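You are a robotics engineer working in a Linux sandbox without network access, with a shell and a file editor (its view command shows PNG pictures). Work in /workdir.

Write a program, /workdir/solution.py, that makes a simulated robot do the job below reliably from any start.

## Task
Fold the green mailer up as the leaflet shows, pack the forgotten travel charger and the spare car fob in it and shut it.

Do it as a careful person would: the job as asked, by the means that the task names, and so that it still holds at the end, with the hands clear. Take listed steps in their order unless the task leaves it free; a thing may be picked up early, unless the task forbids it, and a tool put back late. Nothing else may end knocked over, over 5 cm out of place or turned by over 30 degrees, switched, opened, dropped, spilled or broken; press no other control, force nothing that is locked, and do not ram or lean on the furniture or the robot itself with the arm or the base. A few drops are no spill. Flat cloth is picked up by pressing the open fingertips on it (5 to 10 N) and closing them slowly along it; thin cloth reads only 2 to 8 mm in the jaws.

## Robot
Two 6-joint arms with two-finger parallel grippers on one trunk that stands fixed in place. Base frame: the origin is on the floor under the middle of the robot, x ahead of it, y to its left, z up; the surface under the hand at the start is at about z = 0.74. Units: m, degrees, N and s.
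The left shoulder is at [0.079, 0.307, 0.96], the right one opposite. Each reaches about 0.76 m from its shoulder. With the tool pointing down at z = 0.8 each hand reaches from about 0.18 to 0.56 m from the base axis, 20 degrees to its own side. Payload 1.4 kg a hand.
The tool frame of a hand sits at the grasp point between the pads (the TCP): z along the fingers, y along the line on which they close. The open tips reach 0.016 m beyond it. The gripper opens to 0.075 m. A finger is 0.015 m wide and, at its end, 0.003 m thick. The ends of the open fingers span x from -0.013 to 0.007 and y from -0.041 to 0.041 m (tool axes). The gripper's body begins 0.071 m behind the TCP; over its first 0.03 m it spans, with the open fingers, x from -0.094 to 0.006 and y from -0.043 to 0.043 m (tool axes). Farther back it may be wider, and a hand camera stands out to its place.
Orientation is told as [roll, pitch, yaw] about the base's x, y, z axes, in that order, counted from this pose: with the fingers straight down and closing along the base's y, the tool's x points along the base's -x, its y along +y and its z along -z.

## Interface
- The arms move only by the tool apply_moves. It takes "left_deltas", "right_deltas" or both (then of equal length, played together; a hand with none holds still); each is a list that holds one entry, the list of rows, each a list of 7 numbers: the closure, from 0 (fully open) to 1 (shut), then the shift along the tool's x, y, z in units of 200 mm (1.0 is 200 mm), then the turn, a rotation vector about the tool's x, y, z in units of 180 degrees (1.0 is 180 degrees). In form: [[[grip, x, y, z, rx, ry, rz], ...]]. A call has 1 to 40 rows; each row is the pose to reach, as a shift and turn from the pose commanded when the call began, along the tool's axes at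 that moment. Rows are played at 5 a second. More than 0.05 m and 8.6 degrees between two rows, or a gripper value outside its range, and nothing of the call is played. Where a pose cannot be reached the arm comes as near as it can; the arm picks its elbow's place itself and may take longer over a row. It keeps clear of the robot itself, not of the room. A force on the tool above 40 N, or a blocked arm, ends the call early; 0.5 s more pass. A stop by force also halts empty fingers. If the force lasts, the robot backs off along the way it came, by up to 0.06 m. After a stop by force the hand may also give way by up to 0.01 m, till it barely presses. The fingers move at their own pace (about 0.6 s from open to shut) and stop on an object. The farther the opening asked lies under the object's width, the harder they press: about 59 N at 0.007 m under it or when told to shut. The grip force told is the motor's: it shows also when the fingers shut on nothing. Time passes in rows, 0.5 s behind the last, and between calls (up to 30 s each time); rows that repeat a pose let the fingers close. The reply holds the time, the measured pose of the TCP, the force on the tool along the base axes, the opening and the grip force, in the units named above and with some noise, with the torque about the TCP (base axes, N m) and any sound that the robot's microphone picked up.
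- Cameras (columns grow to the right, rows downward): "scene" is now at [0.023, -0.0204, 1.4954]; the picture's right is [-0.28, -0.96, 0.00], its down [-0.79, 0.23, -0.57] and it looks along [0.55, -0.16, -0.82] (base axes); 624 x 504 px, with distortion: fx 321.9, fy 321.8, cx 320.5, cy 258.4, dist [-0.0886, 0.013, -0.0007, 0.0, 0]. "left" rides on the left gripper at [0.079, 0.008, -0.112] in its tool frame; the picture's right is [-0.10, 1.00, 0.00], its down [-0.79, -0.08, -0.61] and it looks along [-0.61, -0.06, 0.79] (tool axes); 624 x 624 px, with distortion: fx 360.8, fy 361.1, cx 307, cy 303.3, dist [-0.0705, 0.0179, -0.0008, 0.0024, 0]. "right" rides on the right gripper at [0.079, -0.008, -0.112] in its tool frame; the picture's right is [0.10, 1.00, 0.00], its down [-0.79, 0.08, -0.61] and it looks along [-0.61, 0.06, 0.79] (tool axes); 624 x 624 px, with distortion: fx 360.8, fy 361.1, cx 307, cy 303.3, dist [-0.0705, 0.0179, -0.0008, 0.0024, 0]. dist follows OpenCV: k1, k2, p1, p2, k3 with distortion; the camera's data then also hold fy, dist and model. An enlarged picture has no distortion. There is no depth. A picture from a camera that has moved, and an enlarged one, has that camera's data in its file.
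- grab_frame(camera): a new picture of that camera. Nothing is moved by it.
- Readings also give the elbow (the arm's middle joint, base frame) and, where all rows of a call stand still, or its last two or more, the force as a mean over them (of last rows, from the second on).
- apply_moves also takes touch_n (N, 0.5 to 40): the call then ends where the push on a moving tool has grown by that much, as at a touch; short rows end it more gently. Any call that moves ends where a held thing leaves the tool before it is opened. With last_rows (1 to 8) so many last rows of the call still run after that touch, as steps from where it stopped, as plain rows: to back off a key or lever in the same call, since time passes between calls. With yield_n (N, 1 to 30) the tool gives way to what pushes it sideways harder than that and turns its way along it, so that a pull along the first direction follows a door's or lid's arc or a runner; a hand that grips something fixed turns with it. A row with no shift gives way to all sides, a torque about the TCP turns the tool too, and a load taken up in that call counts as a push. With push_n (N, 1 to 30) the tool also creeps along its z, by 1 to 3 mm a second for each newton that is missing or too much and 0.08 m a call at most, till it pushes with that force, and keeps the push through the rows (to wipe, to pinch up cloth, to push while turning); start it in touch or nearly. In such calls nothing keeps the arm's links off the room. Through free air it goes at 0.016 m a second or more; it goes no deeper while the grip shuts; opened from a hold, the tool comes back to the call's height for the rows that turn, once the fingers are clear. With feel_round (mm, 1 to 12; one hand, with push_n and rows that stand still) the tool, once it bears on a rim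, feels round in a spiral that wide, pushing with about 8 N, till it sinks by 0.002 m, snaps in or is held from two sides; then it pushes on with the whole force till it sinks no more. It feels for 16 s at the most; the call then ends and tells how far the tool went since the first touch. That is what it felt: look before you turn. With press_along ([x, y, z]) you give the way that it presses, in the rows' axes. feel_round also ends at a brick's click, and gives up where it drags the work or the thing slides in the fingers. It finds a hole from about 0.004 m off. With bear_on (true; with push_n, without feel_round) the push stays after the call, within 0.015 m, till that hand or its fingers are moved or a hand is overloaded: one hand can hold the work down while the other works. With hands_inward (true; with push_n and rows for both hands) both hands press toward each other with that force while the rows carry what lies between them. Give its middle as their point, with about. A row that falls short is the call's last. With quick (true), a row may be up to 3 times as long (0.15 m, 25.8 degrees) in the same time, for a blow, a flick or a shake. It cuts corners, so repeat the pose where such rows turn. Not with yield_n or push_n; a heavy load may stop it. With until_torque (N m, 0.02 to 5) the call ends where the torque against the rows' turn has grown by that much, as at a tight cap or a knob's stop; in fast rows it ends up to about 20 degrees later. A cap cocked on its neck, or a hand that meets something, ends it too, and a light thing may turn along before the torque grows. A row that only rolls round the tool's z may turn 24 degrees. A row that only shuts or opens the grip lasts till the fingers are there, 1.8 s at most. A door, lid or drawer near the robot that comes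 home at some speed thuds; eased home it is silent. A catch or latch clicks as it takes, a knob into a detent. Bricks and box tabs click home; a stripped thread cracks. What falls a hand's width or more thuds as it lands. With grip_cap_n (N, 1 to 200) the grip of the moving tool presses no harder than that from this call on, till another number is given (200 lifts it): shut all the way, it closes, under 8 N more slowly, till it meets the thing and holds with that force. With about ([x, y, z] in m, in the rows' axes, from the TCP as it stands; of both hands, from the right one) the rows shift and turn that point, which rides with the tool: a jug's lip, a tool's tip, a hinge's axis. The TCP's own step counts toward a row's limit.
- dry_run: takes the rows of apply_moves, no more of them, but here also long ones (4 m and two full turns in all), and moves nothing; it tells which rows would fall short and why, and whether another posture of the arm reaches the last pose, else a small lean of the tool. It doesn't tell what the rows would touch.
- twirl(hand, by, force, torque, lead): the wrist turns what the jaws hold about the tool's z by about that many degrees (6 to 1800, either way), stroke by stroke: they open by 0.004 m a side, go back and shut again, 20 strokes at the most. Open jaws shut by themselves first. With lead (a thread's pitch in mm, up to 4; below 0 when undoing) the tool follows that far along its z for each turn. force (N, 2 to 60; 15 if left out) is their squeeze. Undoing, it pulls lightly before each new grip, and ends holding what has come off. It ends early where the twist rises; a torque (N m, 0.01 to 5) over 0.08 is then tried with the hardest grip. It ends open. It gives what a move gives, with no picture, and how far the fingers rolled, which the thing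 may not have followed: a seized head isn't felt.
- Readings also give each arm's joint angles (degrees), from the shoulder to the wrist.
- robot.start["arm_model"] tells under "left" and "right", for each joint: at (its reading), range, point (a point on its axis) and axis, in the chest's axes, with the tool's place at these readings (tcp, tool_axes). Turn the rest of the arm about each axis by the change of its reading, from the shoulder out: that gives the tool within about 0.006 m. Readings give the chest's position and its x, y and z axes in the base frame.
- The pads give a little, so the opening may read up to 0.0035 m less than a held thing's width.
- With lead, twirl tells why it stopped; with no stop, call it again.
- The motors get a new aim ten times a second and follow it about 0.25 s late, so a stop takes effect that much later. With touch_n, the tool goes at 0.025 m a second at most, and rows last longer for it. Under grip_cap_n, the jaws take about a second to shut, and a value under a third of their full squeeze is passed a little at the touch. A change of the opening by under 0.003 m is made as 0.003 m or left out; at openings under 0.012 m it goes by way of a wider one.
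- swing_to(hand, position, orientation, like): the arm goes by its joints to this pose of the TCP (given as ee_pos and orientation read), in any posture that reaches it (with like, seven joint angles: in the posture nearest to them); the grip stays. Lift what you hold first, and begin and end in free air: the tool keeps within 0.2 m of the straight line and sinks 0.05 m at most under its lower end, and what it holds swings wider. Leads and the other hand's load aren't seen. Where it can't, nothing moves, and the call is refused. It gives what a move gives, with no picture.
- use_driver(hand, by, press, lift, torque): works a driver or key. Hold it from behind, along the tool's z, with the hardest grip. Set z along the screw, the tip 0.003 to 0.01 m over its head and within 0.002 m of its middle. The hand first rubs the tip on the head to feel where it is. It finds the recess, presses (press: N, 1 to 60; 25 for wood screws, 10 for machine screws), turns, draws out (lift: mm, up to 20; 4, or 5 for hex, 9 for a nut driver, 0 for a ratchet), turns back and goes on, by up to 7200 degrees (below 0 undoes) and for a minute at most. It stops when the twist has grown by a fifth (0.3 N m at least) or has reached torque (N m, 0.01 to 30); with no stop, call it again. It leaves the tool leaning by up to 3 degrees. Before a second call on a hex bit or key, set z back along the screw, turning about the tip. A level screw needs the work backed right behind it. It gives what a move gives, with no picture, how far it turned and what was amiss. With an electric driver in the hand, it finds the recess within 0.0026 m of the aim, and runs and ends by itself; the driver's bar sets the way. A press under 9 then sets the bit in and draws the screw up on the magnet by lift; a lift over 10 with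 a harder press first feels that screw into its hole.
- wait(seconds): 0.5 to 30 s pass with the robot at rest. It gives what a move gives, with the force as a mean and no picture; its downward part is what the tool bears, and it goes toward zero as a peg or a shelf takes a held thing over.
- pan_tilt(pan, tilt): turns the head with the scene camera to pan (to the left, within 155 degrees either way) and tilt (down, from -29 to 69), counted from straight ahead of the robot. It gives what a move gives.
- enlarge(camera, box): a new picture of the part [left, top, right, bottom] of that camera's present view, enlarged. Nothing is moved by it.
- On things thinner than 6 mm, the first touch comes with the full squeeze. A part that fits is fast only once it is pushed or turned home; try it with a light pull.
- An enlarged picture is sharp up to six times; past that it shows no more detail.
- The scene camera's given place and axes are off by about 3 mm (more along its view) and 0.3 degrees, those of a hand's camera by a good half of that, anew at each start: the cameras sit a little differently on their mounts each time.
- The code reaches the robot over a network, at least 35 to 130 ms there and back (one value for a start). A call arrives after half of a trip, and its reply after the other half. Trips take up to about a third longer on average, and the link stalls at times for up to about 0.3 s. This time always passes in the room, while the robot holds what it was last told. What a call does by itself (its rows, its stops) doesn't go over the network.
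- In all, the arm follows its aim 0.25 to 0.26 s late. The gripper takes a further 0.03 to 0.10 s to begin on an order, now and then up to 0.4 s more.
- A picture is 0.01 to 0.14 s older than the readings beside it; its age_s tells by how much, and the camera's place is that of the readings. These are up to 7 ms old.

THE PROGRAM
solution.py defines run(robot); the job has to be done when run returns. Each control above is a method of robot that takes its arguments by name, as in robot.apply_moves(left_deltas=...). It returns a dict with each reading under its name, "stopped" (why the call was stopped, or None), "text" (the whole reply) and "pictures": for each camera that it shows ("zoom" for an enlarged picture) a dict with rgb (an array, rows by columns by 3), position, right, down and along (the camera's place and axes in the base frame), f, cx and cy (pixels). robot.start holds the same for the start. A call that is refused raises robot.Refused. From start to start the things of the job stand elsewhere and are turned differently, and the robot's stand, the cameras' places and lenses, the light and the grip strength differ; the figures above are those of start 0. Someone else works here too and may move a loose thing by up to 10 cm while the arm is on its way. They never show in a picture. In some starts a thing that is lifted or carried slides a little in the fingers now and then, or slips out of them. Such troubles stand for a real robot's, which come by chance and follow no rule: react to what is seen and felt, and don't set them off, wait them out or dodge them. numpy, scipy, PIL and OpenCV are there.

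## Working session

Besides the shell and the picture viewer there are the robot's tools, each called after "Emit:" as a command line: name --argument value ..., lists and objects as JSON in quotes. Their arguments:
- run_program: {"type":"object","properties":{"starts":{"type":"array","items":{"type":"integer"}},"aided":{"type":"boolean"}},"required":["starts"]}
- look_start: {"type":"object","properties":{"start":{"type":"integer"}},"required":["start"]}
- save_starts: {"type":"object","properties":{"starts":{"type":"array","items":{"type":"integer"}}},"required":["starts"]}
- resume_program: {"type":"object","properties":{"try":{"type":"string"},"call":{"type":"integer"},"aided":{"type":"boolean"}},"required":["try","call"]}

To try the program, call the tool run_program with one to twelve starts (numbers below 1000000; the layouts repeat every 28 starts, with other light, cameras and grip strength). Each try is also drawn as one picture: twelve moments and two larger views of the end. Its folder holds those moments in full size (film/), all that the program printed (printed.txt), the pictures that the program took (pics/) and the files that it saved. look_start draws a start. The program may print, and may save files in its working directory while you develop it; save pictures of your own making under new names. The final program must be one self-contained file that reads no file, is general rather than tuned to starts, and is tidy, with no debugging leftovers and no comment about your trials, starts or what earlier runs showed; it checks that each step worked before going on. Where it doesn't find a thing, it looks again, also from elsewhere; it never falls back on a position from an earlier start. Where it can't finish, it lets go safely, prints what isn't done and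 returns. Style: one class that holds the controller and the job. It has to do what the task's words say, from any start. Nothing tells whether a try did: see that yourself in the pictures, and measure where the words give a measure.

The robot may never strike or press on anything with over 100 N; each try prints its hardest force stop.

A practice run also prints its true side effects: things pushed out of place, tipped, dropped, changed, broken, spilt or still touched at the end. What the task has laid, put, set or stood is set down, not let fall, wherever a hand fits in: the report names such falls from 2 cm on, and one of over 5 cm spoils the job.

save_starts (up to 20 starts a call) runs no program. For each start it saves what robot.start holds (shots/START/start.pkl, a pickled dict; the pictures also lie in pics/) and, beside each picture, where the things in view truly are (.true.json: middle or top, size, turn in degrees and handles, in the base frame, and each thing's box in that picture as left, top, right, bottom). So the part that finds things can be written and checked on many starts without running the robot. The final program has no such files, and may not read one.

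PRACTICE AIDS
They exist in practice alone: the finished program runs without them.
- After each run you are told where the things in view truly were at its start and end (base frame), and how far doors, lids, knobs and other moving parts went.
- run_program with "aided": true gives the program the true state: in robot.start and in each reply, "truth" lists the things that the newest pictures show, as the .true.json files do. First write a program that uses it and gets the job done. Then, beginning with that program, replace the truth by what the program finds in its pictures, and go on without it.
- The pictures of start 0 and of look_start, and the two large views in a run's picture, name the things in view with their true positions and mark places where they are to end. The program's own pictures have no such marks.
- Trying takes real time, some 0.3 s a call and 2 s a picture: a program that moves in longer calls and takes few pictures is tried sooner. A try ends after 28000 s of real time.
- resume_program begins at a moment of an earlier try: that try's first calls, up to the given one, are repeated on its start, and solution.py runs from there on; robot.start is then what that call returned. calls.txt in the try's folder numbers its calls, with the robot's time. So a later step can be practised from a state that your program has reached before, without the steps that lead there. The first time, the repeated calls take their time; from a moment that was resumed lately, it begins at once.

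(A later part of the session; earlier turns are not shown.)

Emit:
run_program --starts '[168,171,173,177,181,183,185,187,194,195]' --aided true

```text
start 168: the program ran to its end; ended at 660 s after 556 calls; force stops 0; side effects: none; picture: runs/057_start168/film.png
truly, at the start (base frame, m): green mailer middle [0.416, -0.114, 0.741], turned -106.0 degrees; forgotten travel charger middle [0.556, 0.12, 0.75], turned 128.0 degrees; green mailer inside top [0.419, -0.115, 0.743], turned -106.0 degrees; spare car fob middle [0.625, -0.394, 0.748], turned 17.0 degrees; green mailer left front ear middle [0.362, 0.025, 0.741], turned to -0.0 degrees (shut 90.0, open 0.0); green mailer front wall middle [0.328, -0.089, 0.741], turned to 0.0 degrees (shut 90.0, open 0.0); green mailer left outer wall middle [0.451, 0.011, 0.741], turned to -0.0 degrees (shut 90.0, open 0.0); green mailer left wall top middle [0.461, 0.047, 0.741], turned to 0.0 degrees (shut 90.0, open 0.0); green mailer left inner wall middle [0.471, 0.081, 0.741], turned to 0.0 degrees (shut 90.0, open 0.0); green mailer right front ear middle [0.297, -0.203, 0.741], turned to -0.0 degrees (shut 90.0, open 0.0); green mailer left back ear middle [0.534, -0.025, 0.741], turned to 0.0 degrees (shut 90.0, open 0.0); green mailer right inner wall middle [0.36, -0.309, 0.741], turned to 0.0 degrees (shut 90.0, open 0.0); green mailer back wall middle [0.503, -0.139, 0.741], turned to -0.0 degrees (shut 90.0, open 0.0); green mailer right outer wall middle [0.38, -0.239, 0.741], turned to -0.0 degrees (shut 90.0, open 0.0); green mailer right wall top middle [0.37, -0.274, 0.741], turned to 0.0 degrees (shut 90.0, open 0.0); green mailer right back ear middle [0.469, -0.253,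 0.741], turned to 0.0 degrees (shut 90.0, open 0.0)
truly, at the end (base frame, m): green mailer middle [0.385, 0.008, 0.741], turned -95.0 degrees; forgotten travel charger middle [0.39, 0.036, 0.753], turned 175.0 degrees; green mailer left wall top middle [0.393, 0.101, 0.809], turned to 85.4 degrees (shut 90.0, open 0.0); green mailer left front ear middle [0.36, 0.103, 0.774], turned to 89.5 degrees (shut 90.0, open 0.0); green mailer left outer wall middle [0.393, 0.104, 0.775], turned to 89.6 degrees (shut 90.0, open 0.0); green mailer right wall top middle [0.377, -0.085, 0.809], turned to 90.1 degrees (shut 90.0, open 0.0); green mailer left inner wall middle [0.392, 0.097, 0.776], turned to 94.0 degrees (shut 90.0, open 0.0); green mailer left lid wing middle [0.393, 0.091, 0.781], turned to 93.3 degrees (shut 90.0, open 0.0); green mailer right outer wall middle [0.377, -0.088, 0.775], turned to 89.6 degrees (shut 90.0, open 0.0)
truly, parts that move: green mailer left front ear turns from 90 (shut) to 0 (open) degrees: -0 at the start, -11.1 to 146.8 on the way, 89.5 at the end; green mailer front wall turns from 90 (shut) to 0 (open) degrees: 0 at the start, 0 to 140.4 on the way, 89.2 at the end; green mailer left outer wall turns from 90 (shut) to 0 (open) degrees: -0 at the start, -0 to 91.2 on the way, 89.6 at the end; green mailer left wall top turns from 90 (shut) to 0 (open) degrees: 0 at the start, -0.1 to 85.9 on the way, 85.4 at the end; green mailer left inner wall turns from 90 (shut) to 0 (open) degrees: 0 at the start, 0 to 109.2 on the way, 94 at the end; green mailer right front ear turns from 90 (shut) to 0 (open) degrees: -0 at the start, -11.1 to 151.7 on the way, 89.5 at the end; green mailer left back ear turns from 90 (shut) to 0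 (open) degrees: 0 at the start, -8.2 to 168.2 on the way, 89.5 at the end; green mailer right inner wall turns from 90 (shut) to 0 (open) degrees: 0 at the start, 0 to 109.6 on the way, 89.3 at the end
The mailer is folded, packed and shut.

start 171: the program ran to its end; ended at 677 s after 558 calls; force stops 0; side effects: none; picture: runs/057_start171/film.png
truly, at the start (base frame, m): green mailer middle [0.445, -0.028, 0.741], turned -143.0 degrees; forgotten travel charger middle [0.351, 0.211, 0.75], turned -21.0 degrees; green mailer inside top [0.447, -0.031, 0.743], turned -143.0 degrees; spare car fob middle [0.343, -0.315, 0.748], turned -114.0 degrees; green mailer right back ear middle [0.404, -0.171, 0.741], turned to 0.0 degrees (shut 90.0, open 0.0); green mailer right lid wing middle [0.466, -0.238, 0.741], turned to 0.0 degrees (shut 90.0, open 0.0); green mailer right inner wall middle [0.283, -0.15, 0.741], turned to 0.0 degrees (shut 90.0, open 0.0); green mailer right wall top middle [0.312, -0.128, 0.741], turned to 0.0 degrees (shut 90.0, open 0.0); green mailer right outer wall middle [0.341, -0.106, 0.741], turned to -0.0 degrees (shut 90.0, open 0.0); green mailer right front ear middle [0.296, -0.027, 0.741], turned to -0.0 degrees (shut 90.0, open 0.0); green mailer back wall middle [0.5, -0.101, 0.741], turned to -0.0 degrees (shut 90.0, open 0.0); green mailer front wall middle [0.39, 0.045, 0.741], turned to 0.0 degrees (shut 90.0, open 0.0); green mailer lid middle [0.553, -0.172, 0.741], turned to -0.0 degrees (shut 90.0, open 0.0); green mailer tuck flap middle [0.605, -0.241, 0.741], turned to -0.0 degrees (shut 90.0, open 0.0); green mailer left front ear middle [0.486, 0.115, 0.741], turned to -0.0 degrees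 (shut 90.0, open 0.0); green mailer left lid wing middle [0.641, -0.106, 0.741], turned to 0.0 degrees (shut 90.0, open 0.0)
truly, at the end (base frame, m): green mailer middle [0.396, 0.001, 0.741], turned -94.0 degrees; forgotten travel charger middle [0.4, 0.029, 0.753], turned -4.0 degrees; green mailer right wall top middle [0.39, -0.092, 0.809], turned to 85.7 degrees (shut 90.0, open 0.0); green mailer left wall top middle [0.402, 0.094, 0.809], turned to 89.9 degrees (shut 90.0, open 0.0); green mailer left front ear middle [0.37, 0.096, 0.774], turned to 89.5 degrees (shut 90.0, open 0.0); green mailer right front ear middle [0.357, -0.09, 0.774], turned to 89.5 degrees (shut 90.0, open 0.0); green mailer right outer wall middle [0.389, -0.096, 0.775], turned to 89.6 degrees (shut 90.0, open 0.0); green mailer left outer wall middle [0.402, 0.097, 0.775], turned to 89.6 degrees (shut 90.0, open 0.0)
truly, parts that move: green mailer right back ear turns from 90 (shut) to 0 (open) degrees: 0 at the start, -5.7 to 162.3 on the way, 89.5 at the end; green mailer right lid wing turns from 90 (shut) to 0 (open) degrees: 0 at the start, -0.1 to 157 on the way, 91.2 at the end; green mailer right inner wall turns from 90 (shut) to 0 (open) degrees: 0 at the start, 0 to 107.8 on the way, 93.6 at the end; green mailer right wall top turns from 90 (shut) to 0 (open) degrees: 0 at the start, 0 to 98.1 on the way, 85.7 at the end; green mailer right outer wall turns from 90 (shut) to 0 (open) degrees: -0 at the start, -0 to 90.4 on the way, 89.6 at the end; green mailer right front ear turns from 90 (shut) to 0 (open) degrees: -0 at the start, -10 to 148.2 on the way, 89.5 at the end; green mailer back wall turns from 90 (shut) to 0 (open) degrees: -0 at the start, -0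 to 137.8 on the way, 91.1 at the end; green mailer front wall turns from 90 (shut) to 0 (open) degrees: 0 at the start, 0 to 139.9 on the way, 89.2 at the end
The mailer is folded, packed and shut.

start 173: the program ran to its end; ended at 889 s after 809 calls; force stops 0; side effects: none; picture: runs/057_start173/film.png
truly, at the start (base frame, m): green mailer middle [0.43, -0.08, 0.741], turned -148.0 degrees; forgotten travel charger middle [0.49, 0.214, 0.75], turned -128.0 degrees; green mailer inside top [0.432, -0.084, 0.743], turned -148.0 degrees; spare car fob middle [0.42, -0.434, 0.748], turned -151.0 degrees; green mailer right back ear middle [0.377, -0.219, 0.741], turned to 0.0 degrees (shut 90.0, open 0.0); green mailer right wall top middle [0.289, -0.169, 0.741], turned to 0.0 degrees (shut 90.0, open 0.0); green mailer right outer wall middle [0.32, -0.149, 0.741], turned to -0.0 degrees (shut 90.0, open 0.0); green mailer right inner wall middle [0.258, -0.188, 0.741], turned to 0.0 degrees (shut 90.0, open 0.0); green mailer right lid wing middle [0.432, -0.292, 0.741], turned to 0.0 degrees (shut 90.0, open 0.0); green mailer right front ear middle [0.282, -0.067, 0.741], turned to -0.0 degrees (shut 90.0, open 0.0); green mailer back wall middle [0.478, -0.158, 0.741], turned to -0.0 degrees (shut 90.0, open 0.0); green mailer front wall middle [0.382, -0.003, 0.741], turned to 0.0 degrees (shut 90.0, open 0.0); green mailer lid middle [0.526, -0.234, 0.741], turned to -0.0 degrees (shut 90.0, open 0.0); green mailer left front ear middle [0.484, 0.058, 0.741], turned to -0.0 degrees (shut 90.0, open 0.0); green mailer tuck flap middle [0.571, -0.306, 0.741], turned to -0.0 degrees (shut 90.0, open 0.0); green mailer left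 back ear middle [0.578, -0.094, 0.741], turned to 0.0 degrees (shut 90.0, open 0.0)
truly, at the end (base frame, m): green mailer middle [0.382, 0.022, 0.741], turned -101.0 degrees; forgotten travel charger middle [0.384, 0.06, 0.753], turned 168.0 degrees; spare car fob middle [0.377, -0.013, 0.751], turned 172.0 degrees; green mailer left wall top middle [0.399, 0.114, 0.809], turned to 81.2 degrees (shut 90.0, open 0.0); green mailer left lid wing middle [0.403, 0.103, 0.841], turned to 93.8 degrees (shut 90.0, open 0.0); green mailer left front ear middle [0.368, 0.119, 0.774], turned to 89.5 degrees (shut 90.0, open 0.0); green mailer left outer wall middle [0.4, 0.117, 0.775], turned to 89.6 degrees (shut 90.0, open 0.0); green mailer left inner wall middle [0.399, 0.11, 0.777], turned to 98.1 degrees (shut 90.0, open 0.0)
truly, parts that move: green mailer right back ear turns from 90 (shut) to 0 (open) degrees: 0 at the start, -7.2 to 162.1 on the way, 89.5 at the end; green mailer right wall top turns from 90 (shut) to 0 (open) degrees: 0 at the start, 0 to 98.8 on the way, 82.1 at the end; green mailer right outer wall turns from 90 (shut) to 0 (open) degrees: -0 at the start, -0 to 90.4 on the way, 89.6 at the end; green mailer right inner wall turns from 90 (shut) to 0 (open) degrees: 0 at the start, 0 to 110.8 on the way, 97.2 at the end; green mailer right lid wing turns from 90 (shut) to 0 (open) degrees: 0 at the start, 0 to 161.3 on the way, 93.3 at the end; green mailer right front ear turns from 90 (shut) to 0 (open) degrees: -0 at the start, -6.1 to 146.4 on the way, 89.5 at the end; green mailer back wall turns from 90 (shut) to 0 (open) degrees: -0 at the start, -0 to 138.5 on the way, 90.3 at the end; green mailer front wall turns from 90 (shut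) to 0 (open) degrees: 0 at the start, 0 to 137.9 on the way, 89.7 at the end
Not done: shut the lid and all after it (it did not work in several tries).

start 177: the program ran to its end; ended at 670 s after 590 calls; force stops 0; side effects: none; picture: runs/057_start177/film.png
truly, at the start (base frame, m): green mailer middle [0.447, 0.078, 0.741], turned -161.0 degrees; forgotten travel charger middle [0.361, 0.289, 0.75], turned -93.0 degrees; green mailer inside top [0.448, 0.074, 0.743], turned -161.0 degrees; spare car fob middle [0.422, -0.286, 0.748], turned -141.0 degrees; green mailer right back ear middle [0.364, -0.045, 0.741], turned to 0.0 degrees (shut 90.0, open 0.0); green mailer right lid wing middle [0.402, -0.129, 0.741], turned to 0.0 degrees (shut 90.0, open 0.0); green mailer right inner wall middle [0.255, 0.012, 0.741], turned to -0.0 degrees (shut 90.0, open 0.0); green mailer right wall top middle [0.289, 0.024, 0.741], turned to -0.0 degrees (shut 90.0, open 0.0); green mailer right outer wall middle [0.324, 0.036, 0.741], turned to -0.0 degrees (shut 90.0, open 0.0); green mailer right front ear middle [0.306, 0.124, 0.741], turned to -0.0 degrees (shut 90.0, open 0.0); green mailer lid middle [0.506, -0.093, 0.741], turned to -0.0 degrees (shut 90.0, open 0.0); green mailer front wall middle [0.418, 0.164, 0.741], turned to 0.0 degrees (shut 90.0, open 0.0); green mailer back wall middle [0.477, -0.008, 0.741], turned to -0.0 degrees (shut 90.0, open 0.0); green mailer tuck flap middle [0.534, -0.174, 0.741], turned to -0.0 degrees (shut 90.0, open 0.0); green mailer left front ear middle [0.53, 0.201, 0.741], turned to -0.0 degrees (shut 90.0, open 0.0); green mailer left lid wing middle [0.61, -0.057, 0.741], turned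 to 0.0 degrees (shut 90.0, open 0.0)
truly, at the end (base frame, m): green mailer middle [0.398, 0.0, 0.741], turned -92.0 degrees; forgotten travel charger middle [0.399, 0.032, 0.753], turned -3.0 degrees; green mailer left wall top middle [0.401, 0.093, 0.809], turned to 86.2 degrees (shut 90.0, open 0.0); green mailer right wall top middle [0.394, -0.093, 0.809], turned to 84.8 degrees (shut 90.0, open 0.0); green mailer left front ear middle [0.369, 0.094, 0.774], turned to 89.5 degrees (shut 90.0, open 0.0); green mailer right front ear middle [0.362, -0.092, 0.774], turned to 89.5 degrees (shut 90.0, open 0.0); green mailer left outer wall middle [0.401, 0.096, 0.775], turned to 89.6 degrees (shut 90.0, open 0.0); green mailer right outer wall middle [0.394, -0.097, 0.775], turned to 89.6 degrees (shut 90.0, open 0.0); green mailer left inner wall middle [0.401, 0.089, 0.776], turned to 93.1 degrees (shut 90.0, open 0.0)
truly, parts that move: green mailer right back ear turns from 90 (shut) to 0 (open) degrees: 0 at the start, -9.2 to 162.3 on the way, 89.5 at the end; green mailer right lid wing turns from 90 (shut) to 0 (open) degrees: 0 at the start, 0 to 164.2 on the way, 93.5 at the end; green mailer right inner wall turns from 90 (shut) to 0 (open) degrees: -0 at the start, -0 to 111 on the way, 94.5 at the end; green mailer right wall top turns from 90 (shut) to 0 (open) degrees: -0 at the start, -0 to 98.1 on the way, 84.8 at the end; green mailer right outer wall turns from 90 (shut) to 0 (open) degrees: -0 at the start, -0.1 to 90.4 on the way, 89.6 at the end; green mailer right front ear turns from 90 (shut) to 0 (open) degrees: -0 at the start, -5.7 to 146.1 on the way, 89.5 at the end; green mailer lid turns from 90 (shut) to 0 (open) degrees: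 -0 at the start, -2.3 to 91.3 on the way, 91.2 at the end; green mailer front wall turns from 90 (shut) to 0 (open) degrees: 0 at the start, 0 to 137.8 on the way, 89.2 at the end
clear the charger out of the way: the jaws did not shut on the charger's sides
The mailer is folded, packed and shut.

start 181: the program ran to its end; ended at 982 s after 956 calls; force stops 0; side effects: none; picture: runs/057_start181/film.png
truly, at the start (base frame, m): green mailer middle [0.448, 0.016, 0.741], turned -12.0 degrees; forgotten travel charger middle [0.268, 0.414, 0.75], turned -12.0 degrees; green mailer inside top [0.449, 0.02, 0.743], turned -12.0 degrees; spare car fob middle [0.528, -0.344, 0.748], turned -66.0 degrees; green mailer left front ear middle [0.314, -0.048, 0.741], turned to -0.0 degrees (shut 90.0, open 0.0); green mailer left back ear middle [0.35, 0.128, 0.741], turned to 0.0 degrees (shut 90.0, open 0.0); green mailer front wall middle [0.43, -0.073, 0.741], turned to 0.0 degrees (shut 90.0, open 0.0); green mailer left lid wing middle [0.377, 0.215, 0.741], turned to 0.0 degrees (shut 90.0, open 0.0); green mailer left wall top middle [0.284, 0.05, 0.741], turned to 0.0 degrees (shut 90.0, open 0.0); green mailer left inner wall middle [0.249, 0.057, 0.741], turned to 0.0 degrees (shut 90.0, open 0.0); green mailer left outer wall middle [0.321, 0.043, 0.741], turned to -0.0 degrees (shut 90.0, open 0.0); green mailer back wall middle [0.466, 0.106, 0.741], turned to -0.0 degrees (shut 90.0, open 0.0); green mailer lid middle [0.484, 0.193, 0.741], turned to -0.0 degrees (shut 90.0, open 0.0); green mailer right front ear middle [0.546, -0.096, 0.741], turned to -0.0 degrees (shut 90.0, open 0.0); green mailer tuck flap middle [0.502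, 0.277, 0.741], turned to -0.0 degrees (shut 90.0, open 0.0); green mailer right outer wall middle [0.575, -0.01, 0.741], turned to -0.0 degrees (shut 90.0, open 0.0)
truly, at the end (base frame, m): green mailer middle [0.402, -0.004, 0.741], turned -88.0 degrees; forgotten travel charger middle [0.403, 0.029, 0.753], turned 3.0 degrees; spare car fob middle [0.41, -0.035, 0.751], turned 3.0 degrees; green mailer right wall top middle [0.405, -0.097, 0.809], turned to 89.1 degrees (shut 90.0, open 0.0); green mailer right lid wing middle [0.404, -0.088, 0.83], turned to 92.2 degrees (shut 90.0, open 0.0); green mailer right front ear middle [0.373, -0.098, 0.774], turned to 89.5 degrees (shut 90.0, open 0.0); green mailer right outer wall middle [0.405, -0.1, 0.775], turned to 89.6 degrees (shut 90.0, open 0.0); green mailer left wall top middle [0.399, 0.09, 0.809], turned to 90.3 degrees (shut 90.0, open 0.0); green mailer right inner wall middle [0.405, -0.093, 0.776], turned to 90.2 degrees (shut 90.0, open 0.0); green mailer left lid wing middle [0.398, 0.079, 0.83], turned to 94.6 degrees (shut 90.0, open 0.0)
truly, parts that move: green mailer left front ear turns from 90 (shut) to 0 (open) degrees: -0 at the start, -7.3 to 149 on the way, 89.5 at the end; green mailer left back ear turns from 90 (shut) to 0 (open) degrees: 0 at the start, -9.1 to 162.8 on the way, 89.5 at the end; green mailer front wall turns from 90 (shut) to 0 (open) degrees: 0 at the start, 0 to 138.6 on the way, 89.7 at the end; green mailer left lid wing turns from 90 (shut) to 0 (open) degrees: 0 at the start, 0 to 162.1 on the way, 94.6 at the end; green mailer left wall top turns from 90 (shut) to 0 (open) degrees: 0 at the start, 0 to 98.5 on the way, 90.3 at the end; green mailer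 left inner wall turns from 90 (shut) to 0 (open) degrees: 0 at the start, 0 to 108.6 on the way, 89 at the end; green mailer left outer wall turns from 90 (shut) to 0 (open) degrees: -0 at the start, -0 to 90.4 on the way, 89.6 at the end; green mailer back wall turns from 90 (shut) to 0 (open) degrees: -0 at the start, -0 to 139.4 on the way, 91 at the end
roll in the left side: injected
roll in the left side: the side wall does not close
roll in the left side: the side wall does not close
shut the lid: a pose on the way is out of reach
shut the lid: a pose on the way is out of reach
shut the lid: a pose on the way is out of reach
shut the lid: a pose on the way is out of reach
shut the lid: a pose on the way is out of reach
shut the lid: a pose on the way is out of reach
shut the lid: a pose on the way is out of reach
shut the lid: a pose on the way is out of reach
shut the lid: a pose on the way is out of reach
shut the lid: a pose on the way is out of reach
shut the lid: a pose on the way is out of reach
Not done: shut the lid and all after it (it did not work in several tries).

start 183: the program ran to its end; ended at 673 s after 563 calls; force stops 0; side effects: none; picture: runs/057_start183/film.png
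truly, at the start (base frame, m): green mailer middle [0.517, -0.187, 0.741], turned 80.0 degrees; forgotten travel charger middle [0.419, 0.148, 0.75], turned -178.0 degrees; green mailer inside top [0.513, -0.186, 0.743], turned 80.0 degrees; spare car fob middle [0.56, -0.54, 0.748], turned 75.0 degrees; green mailer right lid wing middle [0.359, -0.046, 0.741], turned to 0.0 degrees (shut 90.0, open 0.0); green mailer tuck flap middle [0.255, -0.139, 0.741], turned to -0.0 degrees (shut 90.0, open 0.0); green mailer lid middle [0.34, -0.155, 0.741], turned to -0.0 degrees (shut 90.0, open 0.0); green mailer right back ear middle [0.45, -0.054, 0.741], turned to 0.0 degrees (shut 90.0, open 0.0); green mailer back wall middle [0.428, -0.17, 0.741], turned to -0.0 degrees (shut 90.0, open 0.0); green mailer right wall top middle [0.547, -0.023, 0.741], turned to 0.0 degrees (shut 90.0, open 0.0); green mailer right outer wall middle [0.541, -0.059, 0.741], turned to -0.0 degrees (shut 90.0, open 0.0); green mailer right inner wall middle [0.554, 0.013, 0.741], turned to 0.0 degrees (shut 90.0, open 0.0); green mailer left lid wing middle [0.32, -0.263, 0.741], turned to 0.0 degrees (shut 90.0, open 0.0); green mailer left back ear middle [0.408, -0.287, 0.741], turned to 0.0 degrees (shut 90.0, open 0.0); green mailer left inner wall middle [0.481, -0.387, 0.741], turned to 0.0 degrees (shut 90.0, open 0.0); green mailer right front ear middle [0.627, -0.086, 0.741], turned to -0.0 degrees (shut 90.0, open 0.0)
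truly, at the end (base frame, m): green mailer middle [0.392, -0.005, 0.741], turned -93.0 degrees; forgotten travel charger middle [0.394, 0.026, 0.753], turned 177.0 degrees; green mailer right wall top middle [0.387, -0.098, 0.809], turned to 83.1 degrees (shut 90.0, open 0.0); green mailer right front ear middle [0.355, -0.096, 0.774], turned to 89.5 degrees (shut 90.0, open 0.0); green mailer right outer wall middle [0.387, -0.101, 0.775], turned to 89.6 degrees (shut 90.0, open 0.0); green mailer left wall top middle [0.398, 0.088, 0.809], turned to 85.0 degrees (shut 90.0, open 0.0); green mailer left front ear middle [0.365, 0.09, 0.774], turned to 89.5 degrees (shut 90.0, open 0.0); green mailer right inner wall middle [0.387, -0.094, 0.776], turned to 96.2 degrees (shut 90.0, open 0.0); green mailer right lid wing middle [0.389, -0.089, 0.781], turned to 92.9 degrees (shut 90.0, open 0.0); green mailer left outer wall middle [0.398, 0.091, 0.775], turned to 89.6 degrees (shut 90.0, open 0.0)
truly, parts that move: green mailer right lid wing turns from 90 (shut) to 0 (open) degrees: 0 at the start, 0 to 160.6 on the way, 92.9 at the end; green mailer tuck flap turns from 90 (shut) to 0 (open) degrees: -0 at the start, -0 to 115.2 on the way, 88.4 at the end; green mailer lid turns from 90 (shut) to 0 (open) degrees: -0 at the start, -2.2 to 91.3 on the way, 91.3 at the end; green mailer right back ear turns from 90 (shut) to 0 (open) degrees: 0 at the start, -9.7 to 159.5 on the way, 89.5 at the end; green mailer back wall turns from 90 (shut) to 0 (open) degrees: -0 at the start, -0.2 to 139.7 on the way, 91.1 at the end; green mailer right wall top turns from 90 (shut) to 0 (open) degrees: 0 at the start, -0.1 to 88 on the way, 83.1 at the end; green mailer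 right outer wall turns from 90 (shut) to 0 (open) degrees: -0 at the start, -0 to 90.7 on the way, 89.6 at the end; green mailer right inner wall turns from 90 (shut) to 0 (open) degrees: 0 at the start, 0 to 111.3 on the way, 96.2 at the end
The mailer is folded, packed and shut.

start 185: the program ran to its end; ended at 667 s after 591 calls; force stops 0; side effects: none; picture: runs/057_start185/film.png
truly, at the start (base frame, m): green mailer middle [0.456, -0.157, 0.741], turned -103.0 degrees; forgotten travel charger middle [0.638, 0.025, 0.75], turned 27.0 degrees; green mailer inside top [0.46, -0.158, 0.743], turned -103.0 degrees; spare car fob middle [0.55, -0.478, 0.748], turned 73.0 degrees; green mailer right inner wall middle [0.409, -0.354, 0.741], turned to 0.0 degrees (shut 90.0, open 0.0); green mailer right wall top middle [0.418, -0.319, 0.741], turned to 0.0 degrees (shut 90.0, open 0.0); green mailer right front ear middle [0.341, -0.251, 0.741], turned to -0.0 degrees (shut 90.0, open 0.0); green mailer right outer wall middle [0.426, -0.283, 0.741], turned to -0.0 degrees (shut 90.0, open 0.0)
truly, at the end (base frame, m): green mailer middle [0.394, 0.006, 0.741], turned -93.0 degrees; forgotten travel charger middle [0.401, 0.038, 0.753], turned -3.0 degrees; green mailer left wall top middle [0.399, 0.099, 0.809], turned to 82.0 degrees (shut 90.0, open 0.0); green mailer left front ear middle [0.366, 0.1, 0.774], turned to 89.5 degrees (shut 90.0, open 0.0); green mailer left outer wall middle [0.399, 0.102, 0.775], turned to 89.6 degrees (shut 90.0, open 0.0); green mailer right wall top middle [0.39, -0.087, 0.809], turned to 85.8 degrees (shut 90.0, open 0.0); green mailer left inner wall middle [0.398, 0.095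, 0.776], turned to 97.3 degrees (shut 90.0, open 0.0); green mailer left lid wing middle [0.399, 0.09, 0.781], turned to 92.5 degrees (shut 90.0, open 0.0)
truly, parts that move: green mailer right inner wall turns from 90 (shut) to 0 (open) degrees: 0 at the start, 0 to 110.5 on the way, 93.6 at the end; green mailer right wall top turns from 90 (shut) to 0 (open) degrees: 0 at the start, -0.1 to 99.1 on the way, 85.8 at the end; green mailer right front ear turns from 90 (shut) to 0 (open) degrees: -0 at the start, -6.3 to 148.5 on the way, 89.5 at the end; green mailer right outer wall turns from 90 (shut) to 0 (open) degrees: -0 at the start, -0.8 to 90.4 on the way, 89.6 at the end; green mailer right back ear turns from 90 (shut) to 0 (open) degrees: 0 at the start, -7.4 to 162.5 on the way, 89.5 at the end; green mailer front wall turns from 90 (shut) to 0 (open) degrees: 0 at the start, 0 to 138 on the way, 89.2 at the end; green mailer right lid wing turns from 90 (shut) to 0 (open) degrees: 0 at the start, -0.2 to 165.3 on the way, 93.4 at the end; green mailer left front ear turns from 90 (shut) to 0 (open) degrees: -0 at the start, -6.3 to 144.6 on the way, 89.5 at the end
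clear the charger out of the way: the jaws did not shut on the charger's sides
The mailer is folded, packed and shut.

start 187: the program ran to its end; ended at 639 s after 546 calls; force stops 0; side effects: none; picture: runs/057_start187/film.png
truly, at the start (base frame, m): green mailer middle [0.415, 0.056, 0.741], turned -68.0 degrees; forgotten travel charger middle [0.576, 0.324, 0.75], turned -160.0 degrees; green mailer inside top [0.419, 0.057, 0.743], turned -68.0 degrees; spare car fob middle [0.543, -0.279, 0.748], turned -150.0 degrees; green mailer left inner wall middle [0.339, 0.244, 0.741], turned to 0.0 degrees (shut 90.0, open 0.0); green mailer left wall top middle [0.352, 0.21, 0.741], turned to 0.0 degrees (shut 90.0, open 0.0); green mailer left outer wall middle [0.366, 0.176, 0.741], turned to -0.0 degrees (shut 90.0, open 0.0); green mailer right front ear middle [0.376, -0.088, 0.741], turned to -0.0 degrees (shut 90.0, open 0.0); green mailer right inner wall middle [0.491, -0.133, 0.741], turned to 0.0 degrees (shut 90.0, open 0.0)
truly, at the end (base frame, m): green mailer middle [0.396, 0.004, 0.741], turned -92.0 degrees; forgotten travel charger middle [0.395, 0.038, 0.753], turned 178.0 degrees; green mailer right wall top middle [0.393, -0.089, 0.809], turned to 80.8 degrees (shut 90.0, open 0.0); green mailer left wall top middle [0.399, 0.097, 0.809], turned to 87.4 degrees (shut 90.0, open 0.0); green mailer right front ear middle [0.361, -0.088, 0.774], turned to 89.5 degrees (shut 90.0, open 0.0); green mailer right outer wall middle [0.393, -0.092, 0.775], turned to 89.7 degrees (shut 90.0, open 0.0); green mailer left front ear middle [0.366, 0.098, 0.774], turned to 89.5 degrees (shut 90.0, open 0.0); green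 mailer left outer wall middle [0.399, 0.101, 0.775], turned to 89.6 degrees (shut 90.0, open 0.0); green mailer right inner wall middle [0.393, -0.085, 0.777], turned to 98.5 degrees (shut 90.0, open 0.0)
truly, parts that move: green mailer left inner wall turns from 90 (shut) to 0 (open) degrees: 0 at the start, 0 to 109.6 on the way, 92 at the end; green mailer left wall top turns from 90 (shut) to 0 (open) degrees: 0 at the start, 0 to 98 on the way, 87.4 at the end; green mailer left outer wall turns from 90 (shut) to 0 (open) degrees: -0 at the start, -0 to 90.4 on the way, 89.6 at the end; green mailer right front ear turns from 90 (shut) to 0 (open) degrees: -0 at the start, -11.6 to 145 on the way, 89.5 at the end; green mailer right inner wall turns from 90 (shut) to 0 (open) degrees: 0 at the start, 0 to 112.3 on the way, 98.5 at the end; green mailer left back ear turns from 90 (shut) to 0 (open) degrees: 0 at the start, -6.6 to 161.5 on the way, 89.5 at the end; green mailer left front ear turns from 90 (shut) to 0 (open) degrees: -0 at the start, -11.6 to 145.7 on the way, 89.5 at the end; green mailer left lid wing turns from 90 (shut) to 0 (open) degrees: 0 at the start, 0 to 161.9 on the way, 94.2 at the end
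The mailer is folded, packed and shut.

start 194: the program ran to its end; ended at 477 s after 473 calls; force stops 0; side effects: none; picture: runs/057_start194/film.png
truly, at the start (base frame, m): green mailer middle [0.391, 0.058, 0.741], turned -167.0 degrees; forgotten travel charger middle [0.384, 0.519, 0.75], turned 21.0 degrees; green mailer inside top [0.392, 0.054, 0.743], turned -167.0 degrees; spare car fob middle [0.504, -0.335, 0.748], turned 76.0 degrees; green mailer front wall middle [0.371, 0.146, 0.741], turned to 0.0 degrees (shut 90.0, open 0.0); green mailer right front ear middle [0.256, 0.119, 0.741], turned to -0.0 degrees (shut 90.0, open 0.0); green mailer left front ear middle [0.487, 0.171, 0.741], turned to -0.0 degrees (shut 90.0, open 0.0); green mailer right outer wall middle [0.264, 0.029, 0.741], turned to -0.0 degrees (shut 90.0, open 0.0); green mailer right wall top middle [0.228, 0.021, 0.741], turned to -0.0 degrees (shut 90.0, open 0.0); green mailer left outer wall middle [0.518, 0.086, 0.741], turned to -0.0 degrees (shut 90.0, open 0.0); green mailer right inner wall middle [0.193, 0.014, 0.741], turned to -0.0 degrees (shut 90.0, open 0.0); green mailer left wall top middle [0.554, 0.094, 0.741], turned to 0.0 degrees (shut 90.0, open 0.0); green mailer back wall middle [0.411, -0.031, 0.741], turned to -0.0 degrees (shut 90.0, open 0.0); green mailer right back ear middle [0.295, -0.056, 0.741], turned to 0.0 degrees (shut 90.0, open 0.0); green mailer tuck flap middle [0.449, -0.202, 0.741], turned to -0.0 degrees (shut 90.0, open 0.0); green mailer left inner wall middle [0.589, 0.102, 0.741], turned to 0.0 degrees (shut 90.0, open 0.0)
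truly, at the end (base frame, m): green mailer middle [0.396, 0.005, 0.741], turned -90.0 degrees; forgotten travel charger middle [0.312, 0.46, 0.75], turned 24.0 degrees; green mailer inside top [0.4, 0.005, 0.743], turned -90.0 degrees; spare car fob middle [0.575, -0.328, 0.748], turned -2.0 degrees; green mailer right lid wing middle [0.454, -0.105, 0.865], turned to 0.6 degrees (shut 90.0, open 0.0); green mailer left lid wing middle [0.453, 0.115, 0.865], turned to 1.3 degrees (shut 90.0, open 0.0); green mailer right wall top middle [0.396, -0.088, 0.809], turned to 90.2 degrees (shut 90.0, open 0.0); green mailer left wall top middle [0.395, 0.098, 0.809], turned to 79.0 degrees (shut 90.0, open 0.0); green mailer right front ear middle [0.364, -0.089, 0.774], turned to 89.5 degrees (shut 90.0, open 0.0); green mailer right outer wall middle [0.396, -0.092, 0.775], turned to 89.6 degrees (shut 90.0, open 0.0); green mailer left front ear middle [0.363, 0.098, 0.774], turned to 89.5 degrees (shut 90.0, open 0.0); green mailer left outer wall middle [0.395, 0.101, 0.775], turned to 89.7 degrees (shut 90.0, open 0.0); green mailer right inner wall middle [0.396, -0.085, 0.776], turned to 89.2 degrees (shut 90.0, open 0.0)
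truly, parts that move: green mailer front wall turns from 90 (shut) to 0 (open) degrees: 0 at the start, 0 to 138.8 on the way, 89.3 at the end; green mailer right front ear turns from 90 (shut) to 0 (open) degrees: -0 at the start, -7.8 to 148.9 on the way, 89.5 at the end; green mailer left front ear turns from 90 (shut) to 0 (open) degrees: -0 at the start, -7.8 to 145.1 on the way, 89.5 at the end; green mailer right outer wall turns from 90 (shut) to 0 (open) degrees: -0 at the start, -0 to 90.4 on the way, 89.6 at the end; green mailer right wall top turns from 90 (shut) to 0 (open) degrees: -0 at the start, -0 to 99 on the way, 90.2 at the end; green mailer left outer wall turns from 90 (shut) to 0 (open) degrees: -0 at the start, -0 to 91 on the way, 89.7 at the end; green mailer right inner wall turns from 90 (shut) to 0 (open) degrees: -0 at the start, -0 to 104.4 on the way, 89.2 at the end; green mailer left wall top turns from 90 (shut) to 0 (open) degrees: 0 at the start, 0 to 79.4 on the way, 79 at the end
pack the charger: the jaws did not shut on the charger's sides
pack the charger: a pose on the way is out of reach
pack the charger: a pose on the way is out of reach
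pack the charger: a pose on the way is out of reach
pack the charger: a pose on the way is out of reach
Not done: pack the charger and all after it (it did not work in several tries).

start 195: the program ran to its end; ended at 845 s after 809 calls; force stops 1, the hardest at 40 N; side effects: none; picture: runs/057_start195/film.png
truly, at the start (base frame, m): green mailer middle [0.369, -0.017, 0.741], turned -59.0 degrees; forgotten travel charger middle [0.37, 0.347, 0.75], turned 166.0 degrees; green mailer inside top [0.373, -0.015, 0.743], turned -59.0 degrees; spare car fob middle [0.57, -0.353, 0.748], turned -112.0 degrees; green mailer left wall top middle [0.284, 0.126, 0.741], turned to 0.0 degrees (shut 90.0, open 0.0); green mailer left outer wall middle [0.303, 0.095, 0.741], turned to -0.0 degrees (shut 90.0, open 0.0); green mailer left front ear middle [0.232, 0.039, 0.741], turned to -0.0 degrees (shut 90.0, open 0.0); green mailer left inner wall middle [0.265, 0.157, 0.741], turned to 0.0 degrees (shut 90.0, open 0.0); green mailer left back ear middle [0.385, 0.131, 0.741], turned to 0.0 degrees (shut 90.0, open 0.0); green mailer front wall middle [0.292, -0.064, 0.741], turned to 0.0 degrees (shut 90.0, open 0.0); green mailer back wall middle [0.448, 0.03, 0.741], turned to -0.0 degrees (shut 90.0, open 0.0); green mailer left lid wing middle [0.468, 0.17, 0.741], turned to 0.0 degrees (shut 90.0, open 0.0); green mailer lid middle [0.524, 0.076, 0.741], turned to -0.0 degrees (shut 90.0, open 0.0); green mailer right front ear middle [0.354, -0.165, 0.741], turned to -0.0 degrees (shut 90.0, open 0.0); green mailer right outer wall middle [0.436, -0.128, 0.741], turned to -0.0 degrees (shut 90.0, open 0.0); green mailer right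 back ear middle [0.507, -0.072, 0.741], turned to 0.0 degrees (shut 90.0, open 0.0)
truly, at the end (base frame, m): green mailer middle [0.376, 0.02, 0.741], turned -102.0 degrees; forgotten travel charger middle [0.377, 0.053, 0.753], turned 168.0 degrees; spare car fob middle [0.375, -0.012, 0.751], turned 170.0 degrees; green mailer left wall top middle [0.395, 0.112, 0.809], turned to 84.3 degrees (shut 90.0, open 0.0); green mailer left lid wing middle [0.398, 0.101, 0.841], turned to 94.0 degrees (shut 90.0, open 0.0); green mailer left front ear middle [0.364, 0.118, 0.774], turned to 89.5 degrees (shut 90.0, open 0.0); green mailer left outer wall middle [0.396, 0.115, 0.775], turned to 89.6 degrees (shut 90.0, open 0.0); green mailer left inner wall middle [0.394, 0.108, 0.776], turned to 95.0 degrees (shut 90.0, open 0.0); green mailer right lid wing middle [0.365, -0.063, 0.841], turned to 93.3 degrees (shut 90.0, open 0.0); green mailer right wall top middle [0.357, -0.071, 0.809], turned to 88.1 degrees (shut 90.0, open 0.0)
truly, parts that move: green mailer left wall top turns from 90 (shut) to 0 (open) degrees: 0 at the start, -0.1 to 98 on the way, 84.3 at the end; green mailer left outer wall turns from 90 (shut) to 0 (open) degrees: -0 at the start, -0 to 90.4 on the way, 89.6 at the end; green mailer left front ear turns from 90 (shut) to 0 (open) degrees: -0 at the start, -5.6 to 147.3 on the way, 89.5 at the end; green mailer left inner wall turns from 90 (shut) to 0 (open) degrees: 0 at the start, 0 to 105.7 on the way, 95 at the end; green mailer left back ear turns from 90 (shut) to 0 (open) degrees: 0 at the start, -7 to 162.6 on the way, 89.5 at the end; green mailer front wall turns from 90 (shut) to 0 (open) degrees: 0 at the start, 0 to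 137.7 on the way, 89.7 at the end; green mailer back wall turns from 90 (shut) to 0 (open) degrees: -0 at the start, -0.1 to 138.4 on the way, 90.3 at the end; green mailer left lid wing turns from 90 (shut) to 0 (open) degrees: 0 at the start, 0 to 163.3 on the way, 94 at the end
kink the front wall: a move was cut short: stopped in row 6 (right hand): the force on the tool passed its limit at 40 N (the readings are from after the stop); the commanded pose is now the measured one
Not done: shut the lid and all after it (it did not work in several tries).
```

```bash
cd /workdir && ls && wc -l src/* && ls tries 2>/dev/null | tail -15
```

```text
build.sh
dev
job.py
mkdev.sh
pics
runs
shots
solution.py
src
start0
tmp
  183 src/a_head.py
  330 src/b_arms.py
  317 src/c_eyes.py
  212 src/d_track.py
  455 src/e_fold.py
   76 src/f_job.py
 1573 total
```

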